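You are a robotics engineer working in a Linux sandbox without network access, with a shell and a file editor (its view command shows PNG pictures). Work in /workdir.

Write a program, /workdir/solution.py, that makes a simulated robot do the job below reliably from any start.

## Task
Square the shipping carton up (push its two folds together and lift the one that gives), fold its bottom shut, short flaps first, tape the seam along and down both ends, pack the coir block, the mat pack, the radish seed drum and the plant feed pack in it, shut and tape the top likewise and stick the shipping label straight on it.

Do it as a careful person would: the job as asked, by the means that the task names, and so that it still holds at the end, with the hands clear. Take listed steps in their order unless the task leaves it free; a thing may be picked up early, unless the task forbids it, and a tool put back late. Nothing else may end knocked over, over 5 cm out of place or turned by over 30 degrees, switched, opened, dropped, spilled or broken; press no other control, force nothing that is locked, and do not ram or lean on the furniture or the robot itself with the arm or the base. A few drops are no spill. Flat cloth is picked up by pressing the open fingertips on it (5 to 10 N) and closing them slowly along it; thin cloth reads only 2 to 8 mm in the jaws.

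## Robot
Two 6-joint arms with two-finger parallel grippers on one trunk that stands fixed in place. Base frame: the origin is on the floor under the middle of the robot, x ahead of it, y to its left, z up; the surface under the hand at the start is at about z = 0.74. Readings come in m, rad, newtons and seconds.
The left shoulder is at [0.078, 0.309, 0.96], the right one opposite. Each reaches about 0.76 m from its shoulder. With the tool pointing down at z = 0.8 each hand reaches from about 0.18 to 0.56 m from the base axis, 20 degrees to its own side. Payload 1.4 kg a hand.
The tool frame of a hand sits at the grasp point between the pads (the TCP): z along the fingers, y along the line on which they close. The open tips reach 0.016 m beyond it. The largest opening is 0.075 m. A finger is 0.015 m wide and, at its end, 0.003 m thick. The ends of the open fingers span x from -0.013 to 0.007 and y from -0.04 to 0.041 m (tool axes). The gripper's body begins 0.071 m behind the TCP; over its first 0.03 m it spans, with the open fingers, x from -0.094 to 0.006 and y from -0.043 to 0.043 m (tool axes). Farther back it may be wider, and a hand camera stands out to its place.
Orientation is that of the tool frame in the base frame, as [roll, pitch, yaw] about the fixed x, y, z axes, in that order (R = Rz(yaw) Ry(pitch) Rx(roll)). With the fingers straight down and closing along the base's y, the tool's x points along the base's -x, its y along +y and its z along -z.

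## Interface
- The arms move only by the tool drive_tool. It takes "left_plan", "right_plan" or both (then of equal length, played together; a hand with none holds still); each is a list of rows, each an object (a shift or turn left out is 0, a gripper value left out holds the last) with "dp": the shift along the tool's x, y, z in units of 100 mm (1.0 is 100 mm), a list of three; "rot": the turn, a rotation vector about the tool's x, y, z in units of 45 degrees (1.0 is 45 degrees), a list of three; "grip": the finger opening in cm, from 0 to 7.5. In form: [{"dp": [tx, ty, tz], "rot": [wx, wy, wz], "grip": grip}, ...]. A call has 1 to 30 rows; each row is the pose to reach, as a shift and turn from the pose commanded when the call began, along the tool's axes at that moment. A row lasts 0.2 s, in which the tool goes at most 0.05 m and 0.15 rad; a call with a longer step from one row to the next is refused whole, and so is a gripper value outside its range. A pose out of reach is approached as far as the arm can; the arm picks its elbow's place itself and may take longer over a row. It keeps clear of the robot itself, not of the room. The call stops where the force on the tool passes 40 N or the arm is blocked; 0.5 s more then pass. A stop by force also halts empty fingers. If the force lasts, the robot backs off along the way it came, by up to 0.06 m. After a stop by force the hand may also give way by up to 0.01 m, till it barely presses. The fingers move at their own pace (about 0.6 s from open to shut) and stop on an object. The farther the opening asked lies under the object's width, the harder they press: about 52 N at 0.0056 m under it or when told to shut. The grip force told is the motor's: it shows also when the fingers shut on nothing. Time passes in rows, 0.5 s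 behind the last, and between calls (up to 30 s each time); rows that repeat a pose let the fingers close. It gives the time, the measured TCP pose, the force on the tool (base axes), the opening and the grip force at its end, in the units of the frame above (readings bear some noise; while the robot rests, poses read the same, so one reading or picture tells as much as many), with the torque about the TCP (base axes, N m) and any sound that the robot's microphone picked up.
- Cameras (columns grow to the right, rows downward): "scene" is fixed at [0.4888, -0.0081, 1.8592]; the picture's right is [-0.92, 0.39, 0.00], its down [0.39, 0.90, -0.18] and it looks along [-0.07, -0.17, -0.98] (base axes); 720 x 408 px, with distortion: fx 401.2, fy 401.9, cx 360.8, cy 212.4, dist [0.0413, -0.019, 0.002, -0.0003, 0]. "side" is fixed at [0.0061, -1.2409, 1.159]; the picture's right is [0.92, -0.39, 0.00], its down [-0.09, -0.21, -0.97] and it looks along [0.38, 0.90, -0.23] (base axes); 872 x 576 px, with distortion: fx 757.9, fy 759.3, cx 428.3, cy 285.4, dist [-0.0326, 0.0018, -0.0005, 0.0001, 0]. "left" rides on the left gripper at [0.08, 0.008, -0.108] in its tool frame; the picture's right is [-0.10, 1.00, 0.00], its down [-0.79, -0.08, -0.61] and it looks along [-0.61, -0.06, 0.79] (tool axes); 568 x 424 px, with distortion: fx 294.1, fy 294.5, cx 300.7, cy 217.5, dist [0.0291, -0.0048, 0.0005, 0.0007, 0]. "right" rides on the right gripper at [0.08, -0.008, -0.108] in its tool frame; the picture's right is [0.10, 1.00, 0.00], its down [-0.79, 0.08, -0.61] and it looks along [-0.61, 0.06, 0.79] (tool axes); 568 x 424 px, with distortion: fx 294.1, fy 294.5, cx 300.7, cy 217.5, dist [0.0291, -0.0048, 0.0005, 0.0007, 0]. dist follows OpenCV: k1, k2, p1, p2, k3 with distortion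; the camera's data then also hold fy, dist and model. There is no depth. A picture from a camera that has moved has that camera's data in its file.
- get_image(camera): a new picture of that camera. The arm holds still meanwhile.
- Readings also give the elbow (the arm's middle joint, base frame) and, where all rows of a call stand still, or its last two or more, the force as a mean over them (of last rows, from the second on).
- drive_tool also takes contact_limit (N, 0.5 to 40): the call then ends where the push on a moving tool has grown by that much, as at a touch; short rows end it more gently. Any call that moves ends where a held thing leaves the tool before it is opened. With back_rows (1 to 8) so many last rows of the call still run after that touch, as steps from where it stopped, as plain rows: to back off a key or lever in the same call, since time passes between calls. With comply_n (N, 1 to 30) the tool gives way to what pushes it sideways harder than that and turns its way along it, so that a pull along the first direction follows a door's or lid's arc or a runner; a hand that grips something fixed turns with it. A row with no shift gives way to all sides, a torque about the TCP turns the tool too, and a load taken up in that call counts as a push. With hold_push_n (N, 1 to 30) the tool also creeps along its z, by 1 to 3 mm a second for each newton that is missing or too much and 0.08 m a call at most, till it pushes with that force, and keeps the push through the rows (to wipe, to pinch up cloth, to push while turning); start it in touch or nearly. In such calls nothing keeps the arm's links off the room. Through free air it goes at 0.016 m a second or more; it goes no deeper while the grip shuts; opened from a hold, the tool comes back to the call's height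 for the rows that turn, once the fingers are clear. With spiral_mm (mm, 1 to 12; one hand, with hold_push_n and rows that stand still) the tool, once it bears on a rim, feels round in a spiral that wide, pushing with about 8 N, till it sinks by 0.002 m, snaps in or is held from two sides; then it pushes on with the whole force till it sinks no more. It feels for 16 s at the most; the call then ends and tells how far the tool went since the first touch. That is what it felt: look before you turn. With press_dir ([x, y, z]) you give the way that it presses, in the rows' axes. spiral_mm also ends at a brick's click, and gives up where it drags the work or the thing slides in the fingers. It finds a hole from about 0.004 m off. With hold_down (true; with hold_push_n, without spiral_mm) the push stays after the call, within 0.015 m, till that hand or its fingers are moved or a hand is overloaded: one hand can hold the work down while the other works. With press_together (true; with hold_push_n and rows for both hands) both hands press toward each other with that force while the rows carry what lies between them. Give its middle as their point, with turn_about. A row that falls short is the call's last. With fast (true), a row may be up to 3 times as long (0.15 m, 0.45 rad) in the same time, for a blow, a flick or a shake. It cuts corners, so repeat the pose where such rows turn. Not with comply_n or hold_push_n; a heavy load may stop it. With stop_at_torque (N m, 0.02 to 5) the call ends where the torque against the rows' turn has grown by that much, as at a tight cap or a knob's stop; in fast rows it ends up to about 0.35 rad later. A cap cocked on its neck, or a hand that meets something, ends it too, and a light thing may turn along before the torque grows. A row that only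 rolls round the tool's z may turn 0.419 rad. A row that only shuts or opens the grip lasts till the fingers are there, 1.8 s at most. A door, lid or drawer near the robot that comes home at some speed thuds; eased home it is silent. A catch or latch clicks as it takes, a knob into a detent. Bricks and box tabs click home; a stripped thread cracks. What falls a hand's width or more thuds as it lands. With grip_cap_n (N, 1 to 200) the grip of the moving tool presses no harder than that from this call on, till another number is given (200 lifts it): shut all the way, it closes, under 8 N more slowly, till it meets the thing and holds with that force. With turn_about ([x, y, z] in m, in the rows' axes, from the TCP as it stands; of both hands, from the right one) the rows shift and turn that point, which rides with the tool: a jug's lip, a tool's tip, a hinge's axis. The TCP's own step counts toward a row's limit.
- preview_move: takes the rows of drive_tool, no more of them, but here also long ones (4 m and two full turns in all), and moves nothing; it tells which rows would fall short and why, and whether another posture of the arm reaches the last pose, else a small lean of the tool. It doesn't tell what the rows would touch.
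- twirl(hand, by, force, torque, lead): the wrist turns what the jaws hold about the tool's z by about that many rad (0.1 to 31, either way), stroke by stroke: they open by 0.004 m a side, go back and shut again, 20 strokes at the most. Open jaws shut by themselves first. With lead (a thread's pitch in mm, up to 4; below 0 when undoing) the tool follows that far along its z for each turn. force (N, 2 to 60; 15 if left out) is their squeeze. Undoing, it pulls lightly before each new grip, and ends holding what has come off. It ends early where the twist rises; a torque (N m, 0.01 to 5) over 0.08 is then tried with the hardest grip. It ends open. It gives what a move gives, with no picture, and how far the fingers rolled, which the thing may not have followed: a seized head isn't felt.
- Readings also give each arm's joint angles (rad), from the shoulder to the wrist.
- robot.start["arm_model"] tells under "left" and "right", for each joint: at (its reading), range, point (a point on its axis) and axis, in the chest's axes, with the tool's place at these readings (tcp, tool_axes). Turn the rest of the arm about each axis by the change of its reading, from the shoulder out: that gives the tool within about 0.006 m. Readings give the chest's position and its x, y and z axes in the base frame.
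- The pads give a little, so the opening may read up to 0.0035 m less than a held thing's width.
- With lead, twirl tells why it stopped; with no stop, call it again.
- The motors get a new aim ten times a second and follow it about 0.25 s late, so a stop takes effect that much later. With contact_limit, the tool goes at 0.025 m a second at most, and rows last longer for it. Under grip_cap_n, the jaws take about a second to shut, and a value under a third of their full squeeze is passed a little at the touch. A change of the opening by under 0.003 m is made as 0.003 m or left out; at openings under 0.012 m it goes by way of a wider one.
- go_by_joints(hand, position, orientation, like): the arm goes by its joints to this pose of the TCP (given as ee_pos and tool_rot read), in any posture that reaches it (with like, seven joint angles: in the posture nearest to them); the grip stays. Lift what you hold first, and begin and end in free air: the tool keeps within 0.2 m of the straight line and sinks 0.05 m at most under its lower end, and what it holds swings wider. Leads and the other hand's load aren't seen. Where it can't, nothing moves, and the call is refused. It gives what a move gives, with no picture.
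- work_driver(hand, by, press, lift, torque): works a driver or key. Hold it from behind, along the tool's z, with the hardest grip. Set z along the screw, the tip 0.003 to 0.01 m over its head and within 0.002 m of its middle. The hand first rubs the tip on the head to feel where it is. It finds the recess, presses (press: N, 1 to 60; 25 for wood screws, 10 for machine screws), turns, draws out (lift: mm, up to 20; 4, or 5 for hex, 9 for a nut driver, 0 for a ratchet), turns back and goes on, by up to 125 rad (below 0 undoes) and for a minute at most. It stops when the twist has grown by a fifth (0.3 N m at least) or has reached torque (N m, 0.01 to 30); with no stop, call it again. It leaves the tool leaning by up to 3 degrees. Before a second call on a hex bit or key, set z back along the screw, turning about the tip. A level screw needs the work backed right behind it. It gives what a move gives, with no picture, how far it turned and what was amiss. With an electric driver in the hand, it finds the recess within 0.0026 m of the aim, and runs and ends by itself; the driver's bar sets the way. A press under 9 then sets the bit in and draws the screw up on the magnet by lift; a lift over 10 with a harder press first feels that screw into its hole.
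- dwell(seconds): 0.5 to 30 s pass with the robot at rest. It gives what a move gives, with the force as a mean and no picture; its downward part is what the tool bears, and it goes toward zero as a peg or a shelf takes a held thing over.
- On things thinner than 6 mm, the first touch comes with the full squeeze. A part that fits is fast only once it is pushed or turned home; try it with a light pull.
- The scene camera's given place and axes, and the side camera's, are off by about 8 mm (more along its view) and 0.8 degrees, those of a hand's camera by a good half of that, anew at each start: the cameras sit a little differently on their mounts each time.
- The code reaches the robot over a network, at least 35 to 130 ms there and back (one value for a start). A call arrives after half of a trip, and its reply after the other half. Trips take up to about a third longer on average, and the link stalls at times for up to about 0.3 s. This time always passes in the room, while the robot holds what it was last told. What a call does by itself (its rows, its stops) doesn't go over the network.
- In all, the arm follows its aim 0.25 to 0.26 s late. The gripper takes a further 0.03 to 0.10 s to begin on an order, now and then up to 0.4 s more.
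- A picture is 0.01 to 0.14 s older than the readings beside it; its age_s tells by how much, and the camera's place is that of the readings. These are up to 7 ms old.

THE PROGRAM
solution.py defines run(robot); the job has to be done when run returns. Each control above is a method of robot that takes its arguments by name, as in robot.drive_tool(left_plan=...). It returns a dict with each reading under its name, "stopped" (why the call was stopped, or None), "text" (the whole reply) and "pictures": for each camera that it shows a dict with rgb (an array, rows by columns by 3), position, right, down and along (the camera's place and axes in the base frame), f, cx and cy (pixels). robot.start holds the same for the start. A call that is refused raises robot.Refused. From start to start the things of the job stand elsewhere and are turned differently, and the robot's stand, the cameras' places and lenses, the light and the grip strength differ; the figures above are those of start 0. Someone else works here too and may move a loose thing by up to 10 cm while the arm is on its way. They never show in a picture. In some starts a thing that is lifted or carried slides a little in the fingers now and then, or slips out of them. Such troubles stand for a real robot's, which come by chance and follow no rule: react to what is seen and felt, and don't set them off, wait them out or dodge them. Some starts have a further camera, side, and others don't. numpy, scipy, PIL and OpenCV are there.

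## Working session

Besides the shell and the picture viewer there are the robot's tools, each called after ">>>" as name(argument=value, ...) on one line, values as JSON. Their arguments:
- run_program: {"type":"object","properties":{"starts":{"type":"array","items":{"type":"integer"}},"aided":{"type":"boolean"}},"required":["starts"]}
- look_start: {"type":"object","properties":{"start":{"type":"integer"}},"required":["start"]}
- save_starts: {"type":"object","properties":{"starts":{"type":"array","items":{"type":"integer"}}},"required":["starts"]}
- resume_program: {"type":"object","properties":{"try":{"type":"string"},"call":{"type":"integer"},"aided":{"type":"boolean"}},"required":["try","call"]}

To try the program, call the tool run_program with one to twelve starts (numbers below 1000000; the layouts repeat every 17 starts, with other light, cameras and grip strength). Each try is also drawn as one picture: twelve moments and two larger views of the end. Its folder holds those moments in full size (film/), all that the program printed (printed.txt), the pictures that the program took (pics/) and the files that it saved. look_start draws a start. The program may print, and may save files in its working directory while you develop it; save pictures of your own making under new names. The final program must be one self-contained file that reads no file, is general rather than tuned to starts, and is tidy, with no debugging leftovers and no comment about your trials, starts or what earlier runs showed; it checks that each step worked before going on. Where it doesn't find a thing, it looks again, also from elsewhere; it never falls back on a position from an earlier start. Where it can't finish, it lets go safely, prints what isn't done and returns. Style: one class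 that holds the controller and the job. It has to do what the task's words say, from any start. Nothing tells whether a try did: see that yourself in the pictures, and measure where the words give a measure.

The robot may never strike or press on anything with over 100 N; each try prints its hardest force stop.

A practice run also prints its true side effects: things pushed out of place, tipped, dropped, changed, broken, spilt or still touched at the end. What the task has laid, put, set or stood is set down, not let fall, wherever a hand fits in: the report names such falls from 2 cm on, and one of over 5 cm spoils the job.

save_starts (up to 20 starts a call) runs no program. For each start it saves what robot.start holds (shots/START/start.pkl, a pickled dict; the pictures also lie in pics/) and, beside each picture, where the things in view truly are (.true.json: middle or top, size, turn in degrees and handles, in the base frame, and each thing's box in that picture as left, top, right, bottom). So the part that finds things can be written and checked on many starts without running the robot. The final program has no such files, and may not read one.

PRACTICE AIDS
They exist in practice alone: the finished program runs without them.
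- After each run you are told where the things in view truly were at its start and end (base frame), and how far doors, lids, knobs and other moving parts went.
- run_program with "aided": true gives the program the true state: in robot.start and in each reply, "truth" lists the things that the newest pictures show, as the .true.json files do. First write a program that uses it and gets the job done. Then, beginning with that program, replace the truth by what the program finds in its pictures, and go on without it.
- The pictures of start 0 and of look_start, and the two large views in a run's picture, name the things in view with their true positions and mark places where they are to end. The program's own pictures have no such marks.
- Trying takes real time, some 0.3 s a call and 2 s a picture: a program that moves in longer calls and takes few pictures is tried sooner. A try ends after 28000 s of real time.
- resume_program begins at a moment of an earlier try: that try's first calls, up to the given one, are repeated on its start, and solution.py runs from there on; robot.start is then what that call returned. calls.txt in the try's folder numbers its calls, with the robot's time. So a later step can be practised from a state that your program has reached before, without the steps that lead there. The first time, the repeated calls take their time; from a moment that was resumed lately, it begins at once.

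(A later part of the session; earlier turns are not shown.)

```bash
cd /workdir && cat off.py && cat dev.py && ls runs | tail -12 && cat S Q
```

```text
"""offline helpers: from off import *"""
import glob,os,json,sys
os.chdir('/workdir')
exec(compile(''.join(open(f).read() for f in sorted(glob.glob('src/[0-8]*.py')))+open('dev.py').read(),'/workdir/lib.py','exec'))
os.system('rm -f v/a.png; cat src/[0-8]*.py dev.py > lib.py')
np.set_printoptions(precision=3,suppress=True,linewidth=200)
def log(*a): print(*[np.round(x,3).tolist() if isinstance(x,(np.ndarray,float)) else x for x in a])
def load(f):
    v,st=pickle.loads(zlib.decompress(open(f,'rb').read())); s=Packer.__new__(Packer); vars(s).update(st)
    for a in s.arms.values(): a.error=np.r_[a.error,0][:13]
    v.open=v.open.astype(np.float32); v.tints=relative_tints(v,s.table_z); v.maps={}; v.nearness=0*v.open; up(s); v.warmth=warmth(v.rgb); s.rehearsal=None
    return s,v
def views(d,cam=''): return sorted(glob.glob(f'runs/{d}/view*{cam}.pk'))
def shot(n):
    return Packer(Record(start=pickle.load(open(f'shots/{n}/start.pkl','rb'))))
def truth(n): return {t['name']:t for f in glob.glob(f'shots/{n}/pics/*.true.json') for t in json.load(open(f))['things']}
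def mont(ims,cols,w,out='v/a.png'):
    ims=[cv2.resize(i,(w,int(i.shape[0]*w/i.shape[1])),interpolation=cv2.INTER_AREA if w<i.shape[1] else cv2.INTER_CUBIC) for i in ims]; h=max(i.shape[0] for i in ims)
    ims=[np.pad(i,((0,h-i.shape[0]),(0,0),(0,0))) for i in ims]; ims+=[ims[0]*0]*(-len(ims)%cols)
    cv2.imwrite(out,np.vstack([np.hstack(ims[i:i+cols]) for i in range(0,len(ims),cols)])[...,::-1])
def masked(v):
    im=v.rgb.copy(); cv2.drawContours(im,cv2.findContours(v.open.astype(np.uint8),cv2.RETR_LIST,cv2.CHAIN_APPROX_NONE)[0],-1,(0,255,255),1); return im
def dots(im,P,col=(255,0,0),r=1):
    for p in np.reshape(P,(-1,2)): cv2.circle(im,np.round(p*16).astype(int).tolist(),int(r*16),col,-1,cv2.LINE_AA,4)
    return im
def text(im,t): cv2.putText(im,str(t),(4,22),0,0.7,(255,255,0),2); return im
def scene(n):
    """a Dev controller for a layout, filled from truth, arms stowed"""
    s=shot(n); s.__class__=Dev; T={k.replace('shipping carton ',''):t for k,t in truth(n).items()}
    s.robot=Record(T=T,fake=True); s.things={k:true_thing(T,k) for k in LOOKS if true_thing(T,k)}; s.table_z=min(t['foot_top_z'][0] for t in T.values() if 'foot_top_z' in t)
    for h in SIDE: s.arms[h].q=vec(-75*DEG,-.35,2,.9,np.pi/2,0)
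    return s
SCENES=pickle.load(open('scenes.pk','rb'))
def full(n):
    s=shot(n); s.table_z,th=SCENES[n]; s.things=dict(th); s.table=s.things.pop('table')
    for h in SIDE: s.arms[h].q=vec(-75*DEG,-.35,2,.9,np.pi/2,0)
    return s
def mark(r,n):
    _,name,st,T=pickle.loads(zlib.decompress(open(glob.glob(f'runs/{r}*/mark_{n}.pk')[0],'rb').read())); s=Packer.__new__(Packer); vars(s).update(st); s.T=T; up(s); return s
def marks(r):
    import re
    return sorted(int(re.findall(r'mark_(\d+)',f)[0]) for f in glob.glob(f'runs/{r}/mark_*.pk'))
def up(s):
    for k,t in s.things.items(): t.size=getattr(t,'size',GOODS.get(k))
    if isinstance(s.packed,set): s.packed={}
    s.fallen=getattr(s,'fallen',set())
def drymark(n,text,k=0):
    b=[x for x in open(f'/tmp/dry/{n}/log.txt').read().split('\n== ')[1:] if text in x][k]
    _,name,st,T=pickle.loads(zlib.decompress(open(f'/tmp/dry/{n}/mark_{b.split()[0]}.pk','rb').read())); s=Packer.__new__(Packer); vars(s).update(st); up(s); return s


# ======== DEV ========
import pickle, time, traceback, zlib
LOG = None
def log(*a):
    global LOG
    if LOG is None: LOG = open('log.txt', 'w')
    if not QUIET: print(*[np.round(x, 3).tolist() if isinstance(x, (np.ndarray, float, tuple, list)) else x for x in a], file=LOG, flush=True)
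QUIET = []
mm = lambda v: ','.join(str(int(round(x * 1000))) for x in v)
NAMES = {'gun': 'green tape gun', 'feeder': 'label feeder', 'carton': 'shipping carton'}
class Spy:
    def __init__(s, robot): s.r = robot; s.n = 0; s.T = {}; s.start = robot.start; s.Refused = robot.Refused; s.now = {}; s.fake = type(robot).__name__ == 'Fake'; s.take(robot.start)
    def take(s, r):
        s.now = {t['name'].replace('shipping carton ', ''): t | {'n': s.n} for t in r.get('truth') or []}; s.T.update(s.now)
    def __getattr__(s, k):
        def f(**kw):
            s.n += 1; r = getattr(s.r, k)(**kw); s.take(r); return r
        return f
def true_thing(T, k):
    t = T.get(NAMES.get(k, k))
    if not t: return None
    R = rot(Z, t['yaw'] + 90 * (k in ('feeder', 'leaflet'))); p = vec(*t['centre'][:2], t['foot_top_z'][0])
    if k == 'carton': return Record(kind=k, angle=2, flaps={}, R=R, p=p + .006 * Z + 0.075 * R[:, 0])
    return Record(kind=k, size=GOODS.get(k), p=vec(*t['handles'][0]) if k == 'gun' else p - R @ vec(0.0965 * (k == 'leaflet'), 0, 0), R=R)
class Dev(Packer):
    def rehearse(s, *a):
        QUIET.append(1)
        try: return super().rehearse(*a)
        finally: QUIET.pop()
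    def imagine(s, states):
        r = s.rehearsal; a = r.room, r.gap, r.apart; super().imagine(states); r.why = getattr(r, 'why', {})
        for k, x, y in zip('rga', a, (r.room, r.gap, r.apart)):
            if y < x: r.why[k] = ''.join(h[0] for h in states) + next(' %s:%d' % (f.name, f.lineno) for f in traceback.extract_stack()[::-1] if f.name not in ('imagine', 'move', 'play', 'travel', 'go', 'shift', 'lift_off'))
    def imagine_carton(s):
        r = s.rehearsal; a = r.gap; super().imagine_carton(); r.why = getattr(r, 'why', {})
        if r.gap < a: r.why['c'] = round(r.gap, 3).item(), int(r.carton.angle), mm(r.carton.p)
    def send(s, paths, options):
        try: super().send(paths, options)
        except Trouble: s.tell(paths); raise
    def play(s, states, **o):
        if not s.rehearsal: s.near(states)
        super().play(states, **o); s.rehearsal or s.tell(states)
    def near(s, states):
        B = {h: s.balls(h, np.array([r[0] for r in rows]), max(r[1] for r in rows)) for h, rows in states.items()}; o = {}
        for h, b in B.items():
            c, r = b[..., :3], b[..., 3]; blunt = b.shape[-2] - FINGER_BALLS - len(s.arms[h].held)
            o[h[0] + ':table'] = (c[..., 2] - r - s.table_z)[:, :blunt].min()
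            o[h[0] + ':body'] = min((box_distance(c[:, 5:], x) - r[:, 5:]).min() for x in ROBOT_BODY)
            o['arms'] = ball_gap(b, B.get(OTHER[h], s.balls(OTHER[h]))).min()
            for k, t in s.things.items():
                n = blunt - 12 if k in ('carton', 'gun') or norm(t.p - c[:, -1]).min() < 0.06 or k == 'feeder' and len(s.taped) == 2 else None
                o[h[0] + ':' + k[:4]] = min((box_distance(c[:, 5:n], x) - r[:, 5:n]).min() for x in solid(t)) + (k == 'carton')
        o = {k: round(v * 1000) for k, v in o.items() if v < 0.004}
        if o: log('NEAR', [f.name + ':%d' % f.lineno for f in traceback.extract_stack()[::-1] if f.name not in ('near', 'move', 'play', 'go', 'shift', 'lift_off', 'set_grip', 'settle', 'travel', 'grasp', 'release')][0], str(o))
    def tell(s, paths):
        l = s.reading; o = ''
        for h in paths:
            a, b = s.pose(h), s.aim(h)
            o += f" {h[0].upper()} {mm(a.p)} e{mm(a.p - b.p)} r{norm(unspin(a.R @ b.R.T)) / DEG:.0f} F{mm(vec(*l[h + '_ft_force']) / 1000)} g{1000 * s.gap(h):.0f}"
            L = s.arms[h].load; t = L and s.robot.now.get(NAMES.get(L.thing.kind, L.thing.kind))
            if t:
                R = a.R @ L.R.T; p = a.p - R @ L.p
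                o += f" [{mm((t['handles'][0] - p if L.thing.kind == 'gun' else t['centre'] - p - R[:, 2] * GOODS[L.thing.kind][2] / 2) @ R)} t{t['tilt']}" + (f" c{mm((t['centre'] - p) @ R)}]" if L.thing.kind == 'gun' else ']')
        log(f" {s.robot.n} {l['clock']:.0f}s{o}")
        for k, v in l.items():
            if not (k.startswith(('left_', 'right_', 'chest')) or k in ('text', 'clock', 'pictures', 'truth', 'arm_model') or 'joints allow' in k or 'stopped in' in k or 'stops so far' in k or v is None or v == 'rip'): log('    !', k, ':', str(v))
        s.box()
    def box(s):
        T = s.robot.T; f = lambda k: '%d' % T[k]['now'] if k in T else '.'
        o = ' '.join(e[0] + ':' + ','.join(f(f'{w} {e} flap') for w in ('left', 'right', 'front', 'back')) for e in ('bottom', 'top')) + ' w' + f('left wall' if 'left wall' in T else 'right wall')
        b = T.get('shipping carton')
        if b: o += f" {b['centre']} y{b['yaw']:.0f} t{b['tilt']}"
        if T and o != getattr(s, '_o', None): log('      box', o)
        s._o = o
    def tell_spot(s, k, f, sure):
        t = true_thing(s.robot.T, k); o = f"{k[:4]} {f.score:.2f}/{f.seen:.1f}" + ' NO' * (not sure) + (' SIZE ' + mm(f.size) if k in GOODS and any(f.size != GOODS[k]) else '')
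        per = 360 if k in ('gun', 'feeder') else 180 if k not in GOODS or GOODS[k][0] > GOODS[k][1] else 1e-3 if 'drum' in k else 90
        return o + ('' if not f.score else f" err {mm((f.p - t.p) @ t.R)} {wrap(heading(f.R[:, 0]) - heading(t.R[:, 0]), per):.0f}" if t else f" at {mm(f.p[:2])} {heading(f.R[:, 0]):.0f}")
    def tell_carton(s, c):
        T = {k: t for k, t in s.robot.T.items() if t.get('n', 0) > s.robot.n - 6}; P = dict(zip(carton_plates(c), placed(carton_plates(c).values(), c.p, c.R)))
        E = [P[w].centre - T[n]['centre'] for w in WALLS for n in [w + ' wall' if w != 'front' else 'shipping carton'] if n in T]; s.box()
        return (f"{c.score:.2f}/{c.count} at {mm(c.p)} y{heading(c.R[:, 0]):.0f} w{c.angle:.0f} " + ' '.join(','.join('%d' % c.flaps.get((w, e), 0) for w in ('left', 'right', 'front', 'back')) for e in (-1, 1))
                + (f" err {mm(np.mean(E, 0))} max {np.abs(E).max() * 1000:.0f}" if E else ''))
    def where(s, e): return ' '.join(f.name + ':%d' % f.lineno for f in traceback.extract_tb(e.__traceback__)[1:])
    def look(s, camera):
        v = super().look(camera); s.keep(v); return v
    def keep(s, v):
        if not s.robot.fake: open(f'view{s.robot.n:04d}_{v.camera}.pk', 'wb').write(zlib.compress(pickle.dumps((changed(v, tints=None, warmth=None, nearness=None, maps={}), s.state() | {'T': s.robot.T})), 1))
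    def pic(s, *cs):
        for c in cs:
            try: s.robot.get_image(camera=c)
            except s.robot.Refused: pass
        s.box()
    def state(s): return {k: v for k, v in vars(s).items() if k not in ('robot', 'first_view', 'reading')} | {'zones': {}, 'reading': {k: v for k, v in s.reading.items() if k.startswith(('left_', 'right_', 'clock'))}}
    def mark(s, name):
        if 'side' in s.robot.start['pictures'] or getattr(s, '_side', 0): s._side = 1; s.pic('side')
        log('==', s.robot.n, name); open(f'mark_{s.robot.n}.pk', 'wb').write(zlib.compress(pickle.dumps((s.robot.n, name, s.state(), s.robot.T))))
        if globals().get('STOP', '~') in name: raise SystemError('stop')
def run(robot):
    t0 = time.time(); spy = Spy(robot); C = globals().get('Dry', Dev)
    try:
        if 'STATE' in globals():
            s = C.__new__(C); spy.n, name, st, T = pickle.loads(zlib.decompress(STATE)); vars(s).update(globals().get('NEW', {}) | st); s.robot = spy; spy.T = T
            if spy.fake:
                for h in SIDE: robot.setp(h, *s.arms[h].command); robot.st[h + '_finger_gap'] = s.gap(h)
            if s.work: s.zones['work'] = s.rehearse(Packer.closing_steps, s.work)
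            else: s.plan_work()
            s.work_on(); s.stow(*SIDE)
        else:
            s = C(spy); s.keep(s.first_view); s.do_job()
        if s.label: log('DONE')
    except Exception as e:
        log('EXC', repr(e), Dev.where(0, e)); s.pic('side', 'scene')
    finally:
        log('real', round(time.time() - t0), 'cpu', round(time.process_time()), 'clock', s.reading['clock'])
084_start6
085_start6
086_start6
087_start10
087_start13
087_start23
087_start28
087_start32
087_start35
087_start5
087_start8
087_start9
#!/bin/bash
# S [run] : step-level log of the last (or given) run
d=$(ls -d /workdir/runs/${1:-}* | tail -1); grep -E "^(>>|==|TROUBLE|EXC|DONE|real)|   (carton|confirm|guesses|work|squaring|calibrated|check)|stopped :" $d/log.txt | sed 's/^== \([0-9]*\).*/   =\1/; s/(the readings are from after the stop)//; s/play:[0-9]* //g; s/send:[0-9]* *//g; s/a move was cut short: //' | grep -v "! stopped" | cut -c1-${CUT:-170}
#!/bin/bash
# Q RUN 'from' ['to'] : compact log of one step
d=$(ls -d /workdir/runs/$1* | tail -1); awk -v a="$2" -v b="${3:-^== }" '$0~a{f=1} f{print} f&&$0~b&&$0!~a{exit}' $d/log.txt | grep -v "   spot\|hardest" | sed -E 's/^ +box/ #/; s/ [bt]:0,0,0,0//g; s/^ ([0-9]+) [0-9]+s/\1/; s/\(the readings.*//; s/0\.([0-9])/.\1/g; s/, /,/g' | tr '\n' '~' | sed 's/~ #/ #/g' | tr '~' '\n' | cut -c1-${CUT:-170}
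```

```bash
cd /workdir && ./S 087_start9 | head -30; cat > b.py <<'E'
from off import *
print(marks('087_start9'))
s=mark('087_start9',marks('087_start9')[-1]); c=s.things['carton']; print(c.p,heading(c.R[:,0]),c.angle, s.work)
for k,t in s.things.items(): print(k,t.p,heading(t.R[:,0]))
print(s.table.p,heading(s.table.R[:,0]))
E
python3 b.py
```

```text
   calibrated 0.847
   =80
   work [0.425, -0.03] -24.0 1.112 0.145 0.011 0.009 {'c': (0.011, 88, '425,-30,873'), 'r': 'lr tumble:1451', 'a': 'lr fold_pair:1485'}
   squaring [0.43, 0.12, 0.752] 120.0 2.165 1.519 0.131 0.011 0.077 {'r': 'l carry_carton:1405', 'g': 'lr lay_out:1289', 'a': 'lr lay_out:1292', 'c': (0.011, 85, '425,-30
>> moving the radish seed drum aside
   confirm radi 0.97/1.0 err 2,-2,0 -0
   carton 0.81/389 at 522,248,755 y38 w2 0,0,0,0 0,0,0,0 err -3,1,2 max 3
   =102
   squaring [0.43, 0.12, 0.755] 120.0 2.164 1.519 0.131 0.011 0.077 {'r': 'l carry_carton:1405', 'g': 'lr lay_out:1289', 'a': 'lr lay_out:1290', 'c': (0.011, 85, '425,-30
>> moving the plant feed pack aside
   confirm plan 1.00/1.0 err -2,0,0 -1
   carton 0.80/399 at 523,248,754 y38 w2 0,0,0,0 0,0,0,0 err -2,1,1 max 3
   =124
   squaring [0.43, 0.12, 0.754] 120.0 2.165 1.519 0.131 0.011 0.077 {'r': 'l carry_carton:1405', 'g': 'lr lay_out:1289', 'a': 'lr lay_out:1292', 'c': (0.011, 85, '425,-30
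>> moving the mat pack aside
   confirm mat  1.00/1.0 err 2,0,0 -1
   carton 0.82/388 at 523,248,754 y38 w1 0,0,0,0 0,0,0,0 err -3,0,1 max 3
   =145
   squaring [0.43, 0.12, 0.754] 120.0 2.163 1.518 0.131 0.011 0.077 {'r': 'l carry_carton:1405', 'g': 'lr lay_out:1289', 'a': 'lr lay_out:1290', 'c': (0.011, 85, '425,-30
>> laying the tape gun ready
   confirm None
   carton 0.87/397 at 523,248,754 y38 w2 0,0,0,0 0,0,0,0 err -2,0,1 max 2
   =166
   squaring [0.43, 0.12, 0.754] 120.0 2.165 1.519 0.131 0.011 0.077 {'r': 'l carry_carton:1405', 'g': 'lr lay_out:1289', 'a': 'lr lay_out:1290', 'c': (0.011, 85, '425,-30
>> sliding the flat carton
   confirm 0.92/250 at 523,249,752 y37 w2 0,0,0,0 0,0,0,0 err -2,1,-1 max 2
   carton 0.85/392 at 440,132,753 y38 w2 0,0,0,0 0,0,0,0 err -2,-1,0 max 2
   =184
   squaring [0.4, 0.2, 0.753] 80.0 1.1 2.0 0.08 0.011 0.081 {'r': 'r carry_carton:1405', 'g': 'l square_up:1343', 'a': 'lr lay_out:1290', 'c': (0.011, 85, '425,-30,873')}
>> sliding the flat carton
[80, 102, 124, 145, 166, 184, 202, 223, 263]
[0.415 0.192 0.787] 80.15421517848861 28.921085839794877 namespace(spot=array([ 0.425, -0.03 ]), yaw=np.float64(-24.0))
leaflet [0.753 0.222 0.746] 12.104015117291375
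carton [0.415 0.192 0.787] 80.15421517848861
feeder [0.411 0.533 0.746] 9.68267852312854
coir block [0.593 0.513 0.746] 117.0873844232568
radish seed drum [ 0.475 -0.35   0.746] 128.13000769178583
plant feed pack [0.242 0.587 0.746] 55.74041067861281
gun [ 0.56  -0.4    0.775] 59.99999999999999
mat pack [0.299 0.619 0.746] -94.64726342044075
[0.648 0.148 0.746] 13.802885779156334
```

View /workdir/shots/9/pics/000_scene.png

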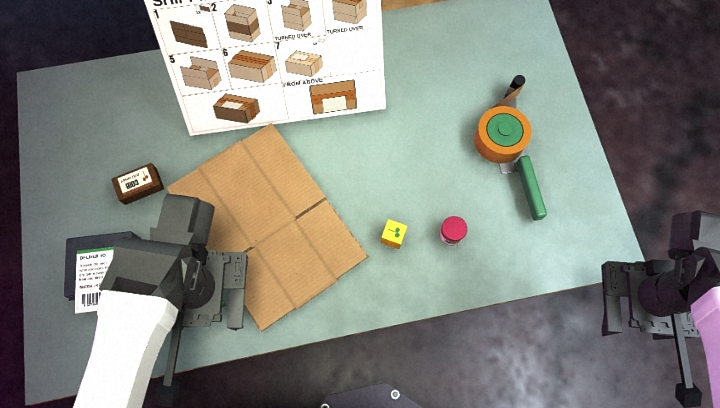

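```bash
cd /workdir && cat > b.py <<'E'
from off import *
import time
M=marks('087_start10'); print(M[-10:])
s=mark('087_start10',M[-8]); s.__class__=Dev; s.robot=Record(T=s.T,fake=True,n=0); print(s.taped, s.tries['sticking the label on'])
f=s.things['feeder']; print(f.p,heading(f.R[:,0])); print(ROBOT_BODY)
t=time.time(); plans=sorted(s.label_plans(s.lid().at(0,.02,CARD/2)),key=lambda p:p.cost); print(len(plans),time.time()-t)
for p in plans[:24]:
    try:
        r=s.rehearse(Packer.lay_label,p,p.cost); log(p.hand,p.cost,p.take[0].R[:,2],p.take[0].R[:,0],r.cost,r.room,r.gap,r.apart,r.why)
    except Trouble as e: log(p.hand,p.cost,e)
print(time.time()-t)
E
python3 b.py 2>&1 | cut -c1-260; grep -n "out of reach" runs/087_start10/log.txt | head -3 | cut -c1-400
```

```text
[741, 811, 832, 852, 872, 892, 912, 932, 952, 972]
{1, -1} 0
[0.293 0.396 0.747] 5.23027703296903
[Box(centre=array([0.045, 0.   , 0.848]), half=array([0.12, 0.42, 0.02]), axes=array([[1., 0., 0.],
       [0., 1., 0.],
       [0., 0., 1.]])), Box(centre=array([-0.02,  0.  ,  1.1 ]), half=array([0.05, 0.05, 0.6 ]), axes=array([[1., 0., 0.],
       [0., 1., 0.],
       [0., 0., 1.]])), Box(centre=array([0.065, 0.3  , 0.93 ]), half=array([0.05 , 0.05 , 0.065]), axes=array([[1., 0., 0.],
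       [0., 1., 0.],
       [0., 0., 1.]])), Box(centre=array([ 0.065, -0.3  ,  0.93 ]), half=array([0.05 , 0.05 , 0.065]), axes=array([[1., 0., 0.],
       [0., 1., 0.],
       [0., 0., 1.]]))]
18 0.1907649040222168
left 10.45 [0.683, -0.583, -0.439] [-0.455, -0.811, 0.369] 21.456 0.225 -0.007 0.037 {'r': 'r lay_label:1977', 'g': 'l lay_label:1954', 'a': 'l set_grip:764'}
left 10.864 [0.56, -0.718, -0.413] [-0.526, -0.694, 0.492] 23.807 0.04 -0.006 0.04 {'r': 'l lay_label:1961', 'g': 'l lay_label:1954', 'a': 'l set_grip:764'}
left 11.461 [0.827, -0.426, -0.366] [-0.372, -0.904, 0.211] 31.953 0.225 -0.015 0.031 {'r': 'r lay_label:1977', 'g': 'l lay_label:1954', 'a': 'l set_grip:764'}
left 13.969 [0.421, 0.039, -0.906] [0.091, -0.996, 0.0] 27.96 0.145 -0.01 0.034 {'r': 'l lay_label:1973', 'g': 'l lay_label:1956', 'a': 'r lay_label:1971'}
left 14.637 [0.43, -0.135, -0.893] [0.017, -0.987, 0.157] 30.288 0.225 -0.012 0.031 {'r': 'r lay_label:1977', 'g': 'l lay_label:1956', 'a': 'l set_grip:764'}
left 15.331 [0.421, 0.039, -0.906] [-0.091, 0.996, 0.0] 30.469 0.078 -0.01 0.036 {'r': 'l lay_label:1956', 'g': 'l lay_label:1956', 'a': 'l set_grip:764'}
left 17.086 [0.399, 0.211, -0.893] [0.163, -0.974, -0.157] 35.096 0.025 -0.011 0.033 {'r': 'l lay_label:1973', 'g': 'l lay_label:1956', 'a': 'l set_grip:764'}
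left 17.325 [0.427, -0.304, -0.852] [-0.058, -0.949, 0.31] 37.19 0.225 -0.015 0.034 {'r': 'r lay_label:1977', 'g': 'l lay_label:1956', 'a': 'l set_grip:764'}
left 17.723 [0.399, 0.211, -0.893] [-0.163, 0.974, 0.157] 36.17 0.036 -0.011 0.034 {'r': 'l lay_label:1956', 'g': 'l settle:754', 'a': 'l set_grip:764'}
right 19.04 [0.131, 0.882, -0.453] [0.41, -0.465, -0.785] 32.149 0.147 -0.009 0.028 {'r': 'r lay_label:1961', 'g': 'r lay_label:1956', 'a': 'r set_grip:764'}
left 20.313 [0.364, 0.377, -0.852] [-0.23, 0.923, 0.31] 40.076 0.048 -0.013 0.033 {'r': 'l lay_label:1956', 'g': 'l lay_label:1956', 'a': 'l set_grip:764'}
left 21.383 [0.319, 0.531, -0.785] [-0.289, 0.843, 0.453] 35.836 0.118 -0.01 0.034 {'r': 'l lay_label:1956', 'g': 'l lay_label:1956', 'a': 'l set_grip:764'}
left 22.127 [0.264, 0.67, -0.694] [-0.34, 0.738, 0.583] 33.039 0.225 -0.007 0.044 {'r': 'r lay_label:1977', 'g': 'l lay_label:1954', 'a': 'r lay_label:1970'}
right 22.647 [0.297, 0.796, -0.527] [0.496, -0.6, -0.628] 51.559 0.043 -0.018 0.007 {'r': 'r lay_label:1961', 'g': 'r lay_label:1956', 'a': 'r lay_label:1954'}
left 23.784 [0.201, 0.788, -0.583] [-0.381, 0.611, 0.694] 32.783 0.064 -0.003 0.038 {'r': 'l lay_label:1965', 'g': 'l lay_label:1956', 'a': 'l lay_label:1973'}
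left 26.487 the left hand cannot reach that far
right 54.498 [0.566, 0.697, -0.439] [0.594, -0.715, -0.369] 224.275 0.065 -0.061 -0.027 {'r': 'r lay_label:1961', 'g': 'r lay_label:1954', 'a': 'r lay_label:1954'}
right 62.048 [0.658, 0.706, -0.262] [-0.671, 0.708, 0.22] 159.622 0.015 -0.05 0.034 {'r': 'r lay_label:1973', 'g': 'r lay_label:1956', 'a': 'r lay_label:1961'}
2.8283090591430664
1103:    ! left hand out of reach, approached as far as the arm can : row 12 (row 12: the arm would meet the robot's body; short by 0.003 m and 0.017 rad)
1104:TROUBLE a move was cut short: left hand out of reach, approached as far as the arm can stick_label:1941 lay_label:1948 travel:933 move:684 play:2202 play:708 send:2198 send:733
1125:    ! left hand out of reach, approached as far as the arm can : row 12 (row 12: the arm would meet the robot's body; short by 0.005 m and 0.035 rad)
```

```bash
cd /workdir && grep -h "   label " runs/0[78]*/log.txt | cut -c1-70 | sort | uniq | head -20; grep -n "def link_balls" -A22 src/00_geometry.py; cat > b.py <<'E'
from off import *
M=marks('087_start10')
s=mark('087_start10',M[-8]); s.__class__=Dev; s.robot=Record(T=s.T,fake=True,n=0)
f=s.things['feeder']; mid=f.p+f.R@vec(-.026,0,FEEDER[2])
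for az in (-90,-70,-50,-30,0,30,50,70,90):
  for flip in (0,180):
    for bend in (25,40,55,70):
        p,R=s.peel_poses(mid,f.R,bend,az,flip); p,R=p[0],R[0]
        p=np.vstack([p[0]+f.R@vec(-.015,0,.035),p[0]+f.R@vec(-.003,0,.035),p]); R=np.vstack([R[:2],R])
        q,room=true_inverse(p,R,'left',s.arms['left'].error)
        if room.min()<.03: continue
        b=s.balls('left',q,min(.04/sin(bend),.065)); d=box_distance(b[:,5:,:3],ROBOT_BODY[0])-b[:,5:,3]
        g=s.clearance('left',b,('feeder',),('arm',))
        if g[1:].min()>-.012: print(az,flip,bend,round(room.min(),2),mm(d.min(1)),d.argmin(1)+5,mm(g))
print(b.shape)
E
python3 b.py
```

```text
   label left 0.889 4.892 0.234 0.002 0.031 0.065 {'r': 'r lay_label:1
   label left 0.899 4.903 0.217 0.002 0.036 0.065 {'r': 'r lay_label:1
   label left 0.915 4.919 0.225 0.002 0.031 0.065 {'r': 'r lay_label:1
   label left 1.265 3.333 0.232 0.005 0.026 0.057 {'r': 'l lay_label:1
   label left 1.495 3.563 0.186 0.005 0.032 0.057 {'r': 'l lay_label:1
   label left 1.621 3.689 0.153 0.005 0.032 0.057 {'r': 'l lay_label:1
   label left 10.45 21.456 0.225 -0.007 0.037 0.065 {'r': 'r lay_label
   label left 10.451 21.457 0.229 -0.007 0.037 0.065 {'r': 'r lay_labe
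   label left 10.451 21.457 0.231 -0.007 0.037 0.065 {'r': 'r lay_labe
   label left 10.451 21.457 0.232 -0.007 0.037 0.065 {'r': 'r lay_labe
   label left 10.451 21.457 0.234 -0.007 0.037 0.065 {'r': 'r lay_labe
   label left 2.018 4.981 0.336 0.003 0.025 0.062 {'r': 'r lay_label:1
   label left 2.659 4.727 0.266 0.005 0.025 0.057 {'r': 'r lay_label:1
   label left 2.66 4.728 0.258 0.005 0.034 0.057 {'r': 'r lay_label:18
200:def link_balls(hand, grip):
201-    """Balls that fill the four links, each in its own axes; the fingers come last."""
202-    line, gap = np.linspace, grip / 2
203-    tool = [line((-0.044, 0, -0.172, 0.032), (-0.044, 0, -0.112, 0.032), 3),
204-            line((0.01, 0, -0.128, 0.007), (0.06, 0, -0.128, 0.007), 3), [(0.09, 0.008 * SIDE[hand], -0.124, 0.016)]]
205-    tool += [line((-0.08, y, -0.085, 0.016), (-0.008, y, -0.085, 0.016), 4) for y in (-0.028, 0.028)]
206-    for s in (-1, 1):
207-        tool += [line((-0.005, s * (gap + 0.011), -0.06, 0.013), (-0.08, s * (gap + 0.011), -0.06, 0.013), 3),
208-                 line((-0.002, s * (gap + 0.007), -0.035, 0.009), (-0.053, s * (gap + 0.007), -0.037, 0.009), 3)]
209-    for s in (-1, 1):
210-        tool += [[(0.001, s * (gap + 0.004), -0.012, 0.006), (-0.029, s * (gap + 0.004), -0.012, 0.006),
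211-                  (-0.002, s * (gap + 0.002), 0.011, 0.005)]]
212-    return [line((0, 0, 0.09, 0.042), (0, 0, 0.264, 0.046), 5),
213-            line((-0.06, 0, 0.02, 0.036), (-0.06, 0, 0.2, 0.032), 6),
214-            vec((0, -0.012, 0, 0.036), (0, 0.012, 0, 0.036), (-0.045, 0, 0.035, 0.026), (-0.068, 0, WRIST, 0.036)),
215-            np.vstack(tool)]
216-
217-
218-FINGER_BALLS = 6
-50 180 40 0.04 -1,10,17,14,17,24,40,65 [45 45 39 39 39 39 39 39] -6,5,12,9,12,19,35,60
-30 180 55 0.39 -2,-1,-2,2,11,40,71,101 [39 39 39 39 39 39 36 46] -7,-6,-7,-3,6,33,61,88
-30 180 70 0.27 5,15,3,12,33,69,106,129 [45 39 36 39 39 46 40 46] 0,10,-2,7,28,64,95,124
0 0 70 0.15 7,18,1,15,38,73,111,131 [42 42 30 33 42 42 42 44] 2,13,-4,10,33,68,103,111
0 180 70 0.3 5,16,1,13,36,71,109,131 [46 46 36 40 46 46 46 47] 0,11,-4,8,31,66,104,116
30 0 70 0.17 3,15,0,14,34,68,106,131 [32 31 30 31 31 32 32 32] -2,10,-5,9,29,63,95,115
30 180 70 0.11 10,19,-1,17,38,74,112,132 [45 39 36 36 39 45 47 47] 5,14,-6,12,33,66,101,111
50 0 55 0.33 -6,-2,-4,0,11,40,72,97 [30 30 25 25 30 30 30 31] -11,-7,-9,-5,6,35,61,92
50 0 70 0.4 4,15,6,13,34,66,104,121 [31 30 25 30 31 31 31 32] -1,10,1,8,29,59,76,114
70 0 40 0.21 -5,7,5,15,17,27,44,62 [30 30 19 30 30 30 30 30] -13,-1,0,5,9,16,26,44
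70 0 55 0.19 -3,9,13,16,23,43,73,97 [30 30 30 30 30 30 30 31] -8,4,7,11,16,25,42,74
70 0 70 0.14 1,13,16,21,32,66,104,118 [30 30 30 30 30 30 31 32] -4,8,7,16,19,37,54,84
(8, 48, 4)
```

```bash
cd /workdir && cat ed.py && cat > b.py <<'E'
from ed import *
sub('''        carton, parts, runs = self.things["carton"], vec(0, 0, 0.25, 0.5, 0.75, 1, 1), {}
''','''        carton, parts, runs = self.things["carton"], vec(0, 0, 0.25, 0.5, 0.75, 1, 1), {}
        if carton.angle > 15:
            return self.carry_carton(-1 if carton.R[0, 1] > 0 else 1, goal.p[:2], heading(goal.R[:, 0]), upright=False)
''')
sub('''"""Presses on the flat carton and slides it toward where both hands can square it. A wide turn has to wait till it is there."""''',
 '''"""Slides the lying carton toward a goal: by pressing on it or, if it has opened, by a flap. A wide turn waits till it is there."""''')
sub('''vec(0.042, *[0.007] * 5, 0.042)[:, None] * Z''','''(0.007 + above)[:, None] * Z''')
sub('''        places = carton.p + parts[:, None] * (goal.p - carton.p)
''','''        places, bulge = carton.p + parts[:, None] * (goal.p - carton.p), WIDTH / 2 * sin(max(carton.angle - 2, 0))
        above = vec(0.035 + bulge, *[-bulge] * 5, 0.035 + bulge)
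''')
sub('def carry_carton(self, end, spot, yaw):','def carry_carton(self, end, spot, yaw, upright=True):')
sub('np.arccos(min(opening[2], 1)) / DEG\n','upright * np.arccos(min(opening[2], 1)) / DEG\n')
put('squaring_steps','''    def squaring_steps(self, goal):
        for _ in range(2):
            if not np.allclose(np.c_[goal.p, goal.R], np.c_[self.things["carton"].p, self.things["carton"].R], atol=0.005):
                self.lay_out(goal)
        if goal.angle < 68:
            self.square_up()
        self.carry_carton(-1, self.work.spot, -90)
''')
sub('''        goals = sorted((goal for goal in goals if effort(goal) > 0.2 and carton.angle < 5), key=effort)[:200]
        self.zones["squaring"] = best = cheapest(lambda goal: self.rehearse(Packer.squaring_steps, goal, effort(goal) / 2), [carton] + goals,
                                                 1 + 1.5 * self.tries["sliding the flat carton"])
''','''        goals = [carton] + sorted((goal for goal in goals if effort(goal) > 0.2), key=effort)[:200]
        bonus = 1.5 * self.tries["sliding the carton"] + 5 * (carton.angle > 5)
        self.zones["squaring"] = best = cheapest(lambda goal: self.rehearse(Packer.squaring_steps, goal, effort(goal) / 2 or -bonus), goals, 1)
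''')
sub('''            unsquared = abs(carton.R[2, 2]) > 0.5 and carton.angle < 68
            goal = self.plan_squaring() if unsquared else carton
''','''            lying = abs(carton.R[2, 2]) > 0.5 and not self.taped
            goal = self.plan_squaring() if lying else carton
''')
sub('return "sliding the flat carton"','return "sliding the carton"')
sub('            if unsquared:\n','            if lying and carton.angle < 68:\n')
put('label_plans','''    def label_plans(self, place):
        """Grasps that serve both at the feeder and on the carton."""
        feeder, (bend, back) = self.things["feeder"], grid(range(20, 66, 5), (0.015, 0.003))
        for hand, azimuth, flip in product(SIDE, range(-70, 71, 10), (0, 180)):
            cost = ((bend - 35) / 25) ** 2 + (azimuth / 60) ** 2 - back / 0.03
            p, R = self.peel_poses(feeder.p + feeder.R @ vec(-0.026, 0, FEEDER[2]), feeder.R, bend, azimuth, flip)
            above = p[:, :1] + 0.035 * Z - back[:, None, None] * feeder.R[:, 0]
            with suppress(Trouble):
                take = self.rate(hand, np.hstack([above, p]), np.hstack([R[:, :1], R]), 0.055, cost, ("feeder",), ("arm",))[0]
                put = self.rate(hand, *self.peel_poses(place, self.lid().R, bend, azimuth, flip), 0.02, cost, ("carton",), ("arm",))[0]
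                yield Record(cost=take.cost + put.cost, hand=hand, place=place, take=take.ways, put=put.ways,
                             opening=min(0.04 / sin(bend[take.index]), 0.065))
''')
sub('''key=lambda plan: plan.cost)[:8]
        best = cheapest(lambda plan: self.rehearse(Packer.lay_label, plan, plan.cost), plans)''','''key=lambda plan: plan.cost)
        best = cheapest(lambda plan: self.rehearse(Packer.lay_label, plan, plan.cost), plans[self.tries["sticking the label on"] // 2:][:8])''')
sub('''hand, other, first = plan.hand, OTHER[plan.hand], plan.take[0]''','''hand, other, (above, first, second, *peel) = plan.hand, OTHER[plan.hand], plan.take''')
sub('''Way(first.p + feeder.R @ vec(-0.015, 0, 0.035), first.R, plan.opening)''','''above._replace(grip=plan.opening)''')
sub('plan.take[1]._replace(grip=0.012)','second._replace(grip=0.012)')
sub('''plan.take[2:]})
        last = plan.take[-1]
''','''peel})
''')
sub('(loose - last.p) @ last.R','(loose - peel[-1].p) @ peel[-1].R')
E
python3 b.py; ./Q 087_start23 'tipping the carton onto its end' 'xxxx' | head -60 | cut -c1-200
```

```text
import glob
def sub(old,new,n=1):
    F=[f for f in glob.glob('/workdir/src/*.py')+['/workdir/dev.py'] if old in open(f).read()]
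    c=sum(open(f).read().count(old) for f in F)
    if c!=n: print('!!! MATCHES',c,old[:70]); return
    for f in F: t=open(f).read(); open(f,'w').write(t.replace(old,new))
def put(name,new):
    """replaces a whole def"""
    import re
    for f in glob.glob('/workdir/src/*.py'):
        t=open(f).read(); m=re.search(r'^( *)def '+name+r'\(.*\n((\1 .*)?\n)*',t,re.M)
        if m:
            old=m.group(0).rstrip('\n'); new=new.strip('\n')
            open(f,'w').write(t.replace(old,new) if new else t.replace(m.group(0),'')); return
    print('!!! NO DEF',name)
>> tipping the carton onto its end
turn [65] [15] [15] 1.356 .371
410 L 466,80,855 e1,0,-2 r1 F-10,0,2 g0
411 R 379,-144,845 e-6,0,-8 r2 F3,-1,5 g75
   confirm .82/289 at 425,-34,866 y-21 w88 90,90,90,90 1,2,1,0 err -1,-2,2 max 3
417 L 465,79,855 e0,-1,-2 r0 F10,3,-4 g0 R 388,-145,856 e3,-1,3 r1 F-1,2,-5 g75
418 L 455,55,855 e-1,-1,-2 r1 F8,14,-3 g0 R 392,-119,860 e-1,2,7 r2 F-10,-19,7 g75 # b:90,90,90,90 w88 [.402,-.104,.864] y-20 t90
419 L 449,58,917 e-1,-1,0 r1 F2,8,-3 g0 R 380,-116,907 e-3,0,-6 r1 F-11,-9,0 g75 # b:90,90,90,90 w88 [.393,-.101,.908] y-23 t91
420 L 449,60,873 e0,-1,0 r1 F-5,9,2 g0 R 378,-113,865 e2,-1,-4 r1 F-9,-12,4 g75 # b:90,90,90,90 w88 [.39,-.098,.862] y-156 t91
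421 L 448,60,851 e-1,-1,0 r0 F-7,9,3 g0 R 377,-113,849 e1,-1,3 r2 F-8,-13,6 g75 # b:90,90,90,90 w88 [.39,-.098,.847] y71 t89
422 L 453,62,849 e4,1,-2 r1 F-12,-1,4 g0 R 377,-114,849 e1,-2,3 r2 F-4,-1,3 g75 # b:90,90,90,90 w88 [.39,-.098,.847] y67 t89
423 L 459,83,852 e0,-1,1 r0 F-12,-4,4 g0 R 364,-135,845 e-2,0,-1 r0 F2,3,-6 g75 # b:90,90,90,90 w88 [.39,-.097,.846] y67 t88
424 R 350,-173,1009 e1,3,1 r1 F1,0,-4 g0
425 L 351,113,1013 e-2,0,1 r1 F8,0,2 g0
   guesses [.52,.36,.53,.32]
   carton .52/467 at 420,-26,848 y-36 w88 90,90,90,90 2,0,3,4 err 0,0,1 max 4
== 431 tipping the carton onto its end
   park False [.418,-.523,.766] 42.093 .034 .31 .052
>> tipping the carton onto its bottom
turn [65] [20] [20] 2.946 1.227
432 L 451,88,855 e-2,0,2 r1 F-13,-1,2 g0
433 R 355,-132,840 e-6,-1,-9 r2 F1,-1,5 g73
   confirm .57/315 at 421,-28,845 y-37 w88 90,90,90,90 2,0,0,3 err 1,-1,-1 max 4
439 L 453,88,851 e0,0,-1 r0 F-10,0,3 g0 R 364,-130,852 e3,0,3 r1 F-1,2,-6 g73
440 L 443,65,851 e-1,-1,-2 r1 F12,13,-4 g0 R 370,-106,854 e-1,1,4 r2 F-10,-20,9 g73 # b:90,90,90,90 w88 [.395,-.097,.846] y67 t88
441 L 448,61,886 e-1,-1,5 r1 F-8,8,2 g0 R 375,-110,875 e-2,1,-3 r0 F-11,-9,1 g73 # b:90,90,90,90 w88 [.399,-.1,.846] y66 t88
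442 L 458,56,829 e-2,0,3 r1 F-9,11,3 g0 R 396,-119,837 e8,-2,15 r6 F-8,-11,8 g73 # b:90,90,90,90 w88 [.426,-.109,.846] y73 t88
443 L 457,56,807 e-2,0,3 r2 F-10,12,5 g0 R 398,-120,823 e10,-3,23 r6 F-8,-15,12 g73 # b:90,90,90,90 w88 [.426,-.11,.846] y74 t88
444 L 463,57,805 e4,0,1 r1 F-7,1,2 g0 R 395,-122,812 e7,-5,12 r4 F-1,-3,5 g73 # b:90,90,90,90 w88 [.423,-.11,.846] y73 t88
445 L 470,79,804 e0,0,0 r0 F-15,-2,4 g0 R 376,-140,799 e-2,0,-1 r1 F-2,4,-5 g73 # b:90,90,90,90 w88 [.423,-.11,.846] y72 t88
446 R 357,-181,951 e1,1,-1 r1 F0,-1,-4 g0
447 L 345,126,969 e3,-2,1 r1 F9,1,3 g0
   guesses [.58,.65,.57,.65]
   carton .65/466 at 448,-36,847 y-32 w89 90,90,90,90 1,0,-1,3 err 2,1,0 max 4
== 453 tipping the carton onto its bottom
   park False [.418,-.523,.766] 42.093 .034 .31 .052
>> tipping the carton onto its bottom
turn [65] [20] [15] 1.867 1.227
454 L 470,81,848 e-1,0,-3 r0 F-12,-1,4 g0
455 R 390,-145,840 e-7,0,-8 r2 F2,-1,4 g75
   confirm .57/296 at 447,-37,845 y-32 w89 90,90,90,90 1,0,-1,4 err 1,0,-1 max 4
461 L 473,80,852 e2,-1,0 r1 F-3,-1,2 g0 R 400,-147,851 e3,-2,3 r1 F-1,0,-5 g75
462 L 465,56,851 e2,-1,0 r2 F16,14,-3 g0 R 402,-118,855 e-3,3,7 r3 F-11,-19,7 g75 # b:90,90,90,90 w88 [.424,-.109,.846] y68 t88
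463 L 458,55,886 e-1,-3,5 r1 F-9,8,2 g0 R 387,-115,875 e-7,4,-3 r2 F-10,-8,1 g75 # b:90,90,90,90 t:0,0,5,0 w88 [.439,-.117,.846] y68 t88
464 L 442,41,828 e-17,-16,2 r4 F-14,4,4 g0 R 405,-116,835 e18,0,13 r6 F-4,-8,7 g75 # b:90,90,90,90 t:0,0,2,26 w88 [.478,-.137,.846] y60 t87
465 L 436,27,808 e-23,-29,5 r5 F-12,2,4 g0 R 398,-111,802 e11,6,2 r4 F2,-2,4 g75 # b:90,90,90,90 t:0,1,2,10 w88 [.49,-.155,.846] y54 t88
466 L 459,49,807 e-1,-8,3 r1 F-9,-2,2 g0 R 392,-117,798 e5,-1,-2 r2 F0,1,2 g75 # b:90,90,90,90 t:0,1,2,10 w88 [.491,-.156,.846] y53 t88
467 L 470,80,804 e0,0,1 r0 F-10,-2,3 g0 R 374,-140,798 e-3,0,-2 r1 F2,4,-6 g75
468 R 356,-180,952 e1,1,0 r1 F0,0,-5 g0
469 L 344,127,969 e2,-1,0 r1 F7,0,2 g0
   guesses [.1,.1,.55,.3] # b:89,89,90,90 t:0,1,2,10 w88 [.491,-.156,.846] y53 t88
   carton .55/458 at 523,-82,793 y143 w89 90,90,90,90 6,-3,-2,0 err 15,-8,-89 max 160
== 475 tipping the carton onto its bottom
   park False [.418,-.523,.766] 42.093 .034 .31 .052
>> standing the carton top up at -90 degrees
   carry left 45 1 1.103 .375 .138 [.425,-.03,.787]
476 R 322,-387,1018 e-1,2,1 r0 F4,0,3 g0
477 L 460,-139,969 e5,-6,18 r3 F-8,11,-1 g40 # b:89,89,90,90 t:2,1,2,10 w88 [.501,-.191,.846] y61 t88
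   confirm .06/139 at 527,-89,791 y144 w89 90,90,90,90 5,-3,-2,0 err 18,15,-91 max 162
TROUBLE the carton has moved carry_carton:1406 confirm:1258
```

```bash
cd /workdir && for d in runs/07[127]* runs/08[17]*; do grep -A14 "tipping the carton onto its bottom" $d/log.txt | grep -v "hardest\|spot" | awk -v d=$d '/^turn/{t=$0} /box/{b=$0; n++; if(n==2){print d,t,"|",p,"|",b; exit}} {p=$0}' | sed -E 's/runs.//; s/ +box.*w8[0-9]//; s/\[|\]//g; s/ [0-9]+ [0-9]+s//' | cut -c1-200; done; ls runs/087_start23/pics | sed -n '100,130p' | tr '\n' ' '
```

```text
072_start12 turn 65 15 15 2.089 1.113 |  L 443,60,884 e-3,-2,0 r0 F-8,7,1 g0 R 382,-114,876 e-2,1,-3 r1 F-9,-8,1 g73 |       box b:90,90,90,90 t:0,1,0,0 w92 0.393, -0.1, 0.855 y160 t91
077_start1 turn 60 20 20 2.379 1.118 |  L 445,61,887 e-1,-1,4 r1 F-8,7,2 g0 R 374,-110,881 e-2,2,0 r1 F-12,-9,2 g73 | 0.378, -0.09, 0.848 y67 t90
077_start14 turn 60 20 20 2.449 1.113 |  L 444,61,879 e-1,-2,5 r1 F-6,8,2 g0 R 372,-109,872 e-2,3,1 r1 F-11,-8,2 g75 |       box b:92,92,90,90 t:0,1,0,0 w90 0.386, -0.097, 0.842 y-113 t90
081_start0 turn 70 15 25 3.22 8.24 |  L 439,30,869 e-15,4,-15 r4 F-7,13,-3 g0 R 378,-133,894 e15,1,18 r6 F-10,-8,4 g75 | 0.384, -0.122, 0.879 y166 t101
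081_start11 turn 60 15 20 2.293 1.19 |  L 460,60,881 e2,-2,-7 r2 F-4,11,2 g0 R 399,-113,894 e10,-1,7 r4 F-10,-9,3 g73 | 0.407, -0.099, 0.869 y162 t95
081_start15 turn 65 15 15 2.053 1.113 |  L 461,60,894 e-2,-2,4 r1 F-7,8,1 g0 R 389,-110,880 e-2,1,-6 r1 F-12,-8,1 g75 | 0.396, -0.094, 0.855 y156 t90
081_start16 turn 60 20 20 2.456 1.114 |  L 445,60,886 e-2,-2,3 r1 F-8,8,1 g0 R 376,-111,878 e-1,1,-2 r1 F-12,-9,2 g73 | 0.377, -0.093, 0.846 y67 t89
081_start2 turn 60 20 20 2.647 1.113 |  L 446,60,882 e-2,-2,3 r1 F-7,7,2 g0 R 376,-111,874 e0,0,-2 r1 F-11,-8,2 g73 | 0.377, -0.091, 0.844 y66 t90
081_start3 turn 65 15 20 2.386 1.122 |  L 440,61,887 e-4,-2,-5 r1 F-8,6,0 g0 R 381,-111,894 e7,2,6 r3 F-10,-8,2 g73 | 0.39, -0.1, 0.875 y166 t97
081_start4 turn 60 15 20 1.641 7.118 |  L 447,94,869 e-4,0,-11 r2 F-5,10,1 g0 R 406,-79,898 e11,4,19 r7 F-9,-9,4 g75 | 0.421, -0.071, 0.879 y177 t101
087_start10 turn 65 15 15 2.116 1.175 |  L 438,61,882 e-4,0,-6 r1 F-2,12,2 g0 R 382,-115,888 e5,-2,2 r2 F-11,-9,2 g75 | 0.396, -0.104, 0.868 y160 t92
087_start13 turn 65 15 15 2.043 1.113 |  L 446,60,886 e0,-2,-1 r1 F-8,8,1 g0 R 375,-111,883 e-1,1,0 r1 F-11,-8,2 g73 | 0.385, -0.098, 0.865 y163 t94
087_start23 turn 65 20 20 2.946 1.227 |  L 448,61,886 e-1,-1,5 r1 F-8,8,2 g0 R 375,-110,875 e-2,1,-3 r0 F-11,-9,1 g73 | 0.399, -0.1, 0.846 y66 t88
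087_start28 turn 60 15 20 2.1 1.911 |  L 465,55,901 e0,-2,2 r1 F-7,10,0 g0 R 389,-112,884 e-2,0,-7 r1 F-12,-8,1 g73 | 0.404, -0.101, 0.869 y156 t91
087_start5 turn 60 15 20 1.931 1.113 |  L 439,63,888 e-1,-1,0 r0 F-6,8,1 g0 R 372,-112,882 e-3,1,-3 r1 F-11,-8,0 g75 | 0.383, -0.098, 0.862 y161 t91
087_start8 turn 65 15 15 1.883 2.069 |  L 453,149,897 e-3,-2,-1 r1 F-3,8,1 g0 R 390,-24,885 e-4,0,-7 r1 F-12,-12,1 g73 | 0.407, -0.012, 0.863 y159 t90
178_scene.png 192_left.json 192_left.png 194_right.json 194_right.png 195_scene.json 195_scene.png 196_side.json 196_side.png 200_left.json 200_left.png 203_right.json 203_right.png 204_scene.json 204_scene.png 211_left.json 211_left.png 213_right.json 213_right.png 214_scene.json 214_scene.png 215_side.json 215_side.png 219_left.json 219_left.png 221_right.json 221_right.png 222_scene.json 222_scene.png 254_left.json 254_left.png 
```

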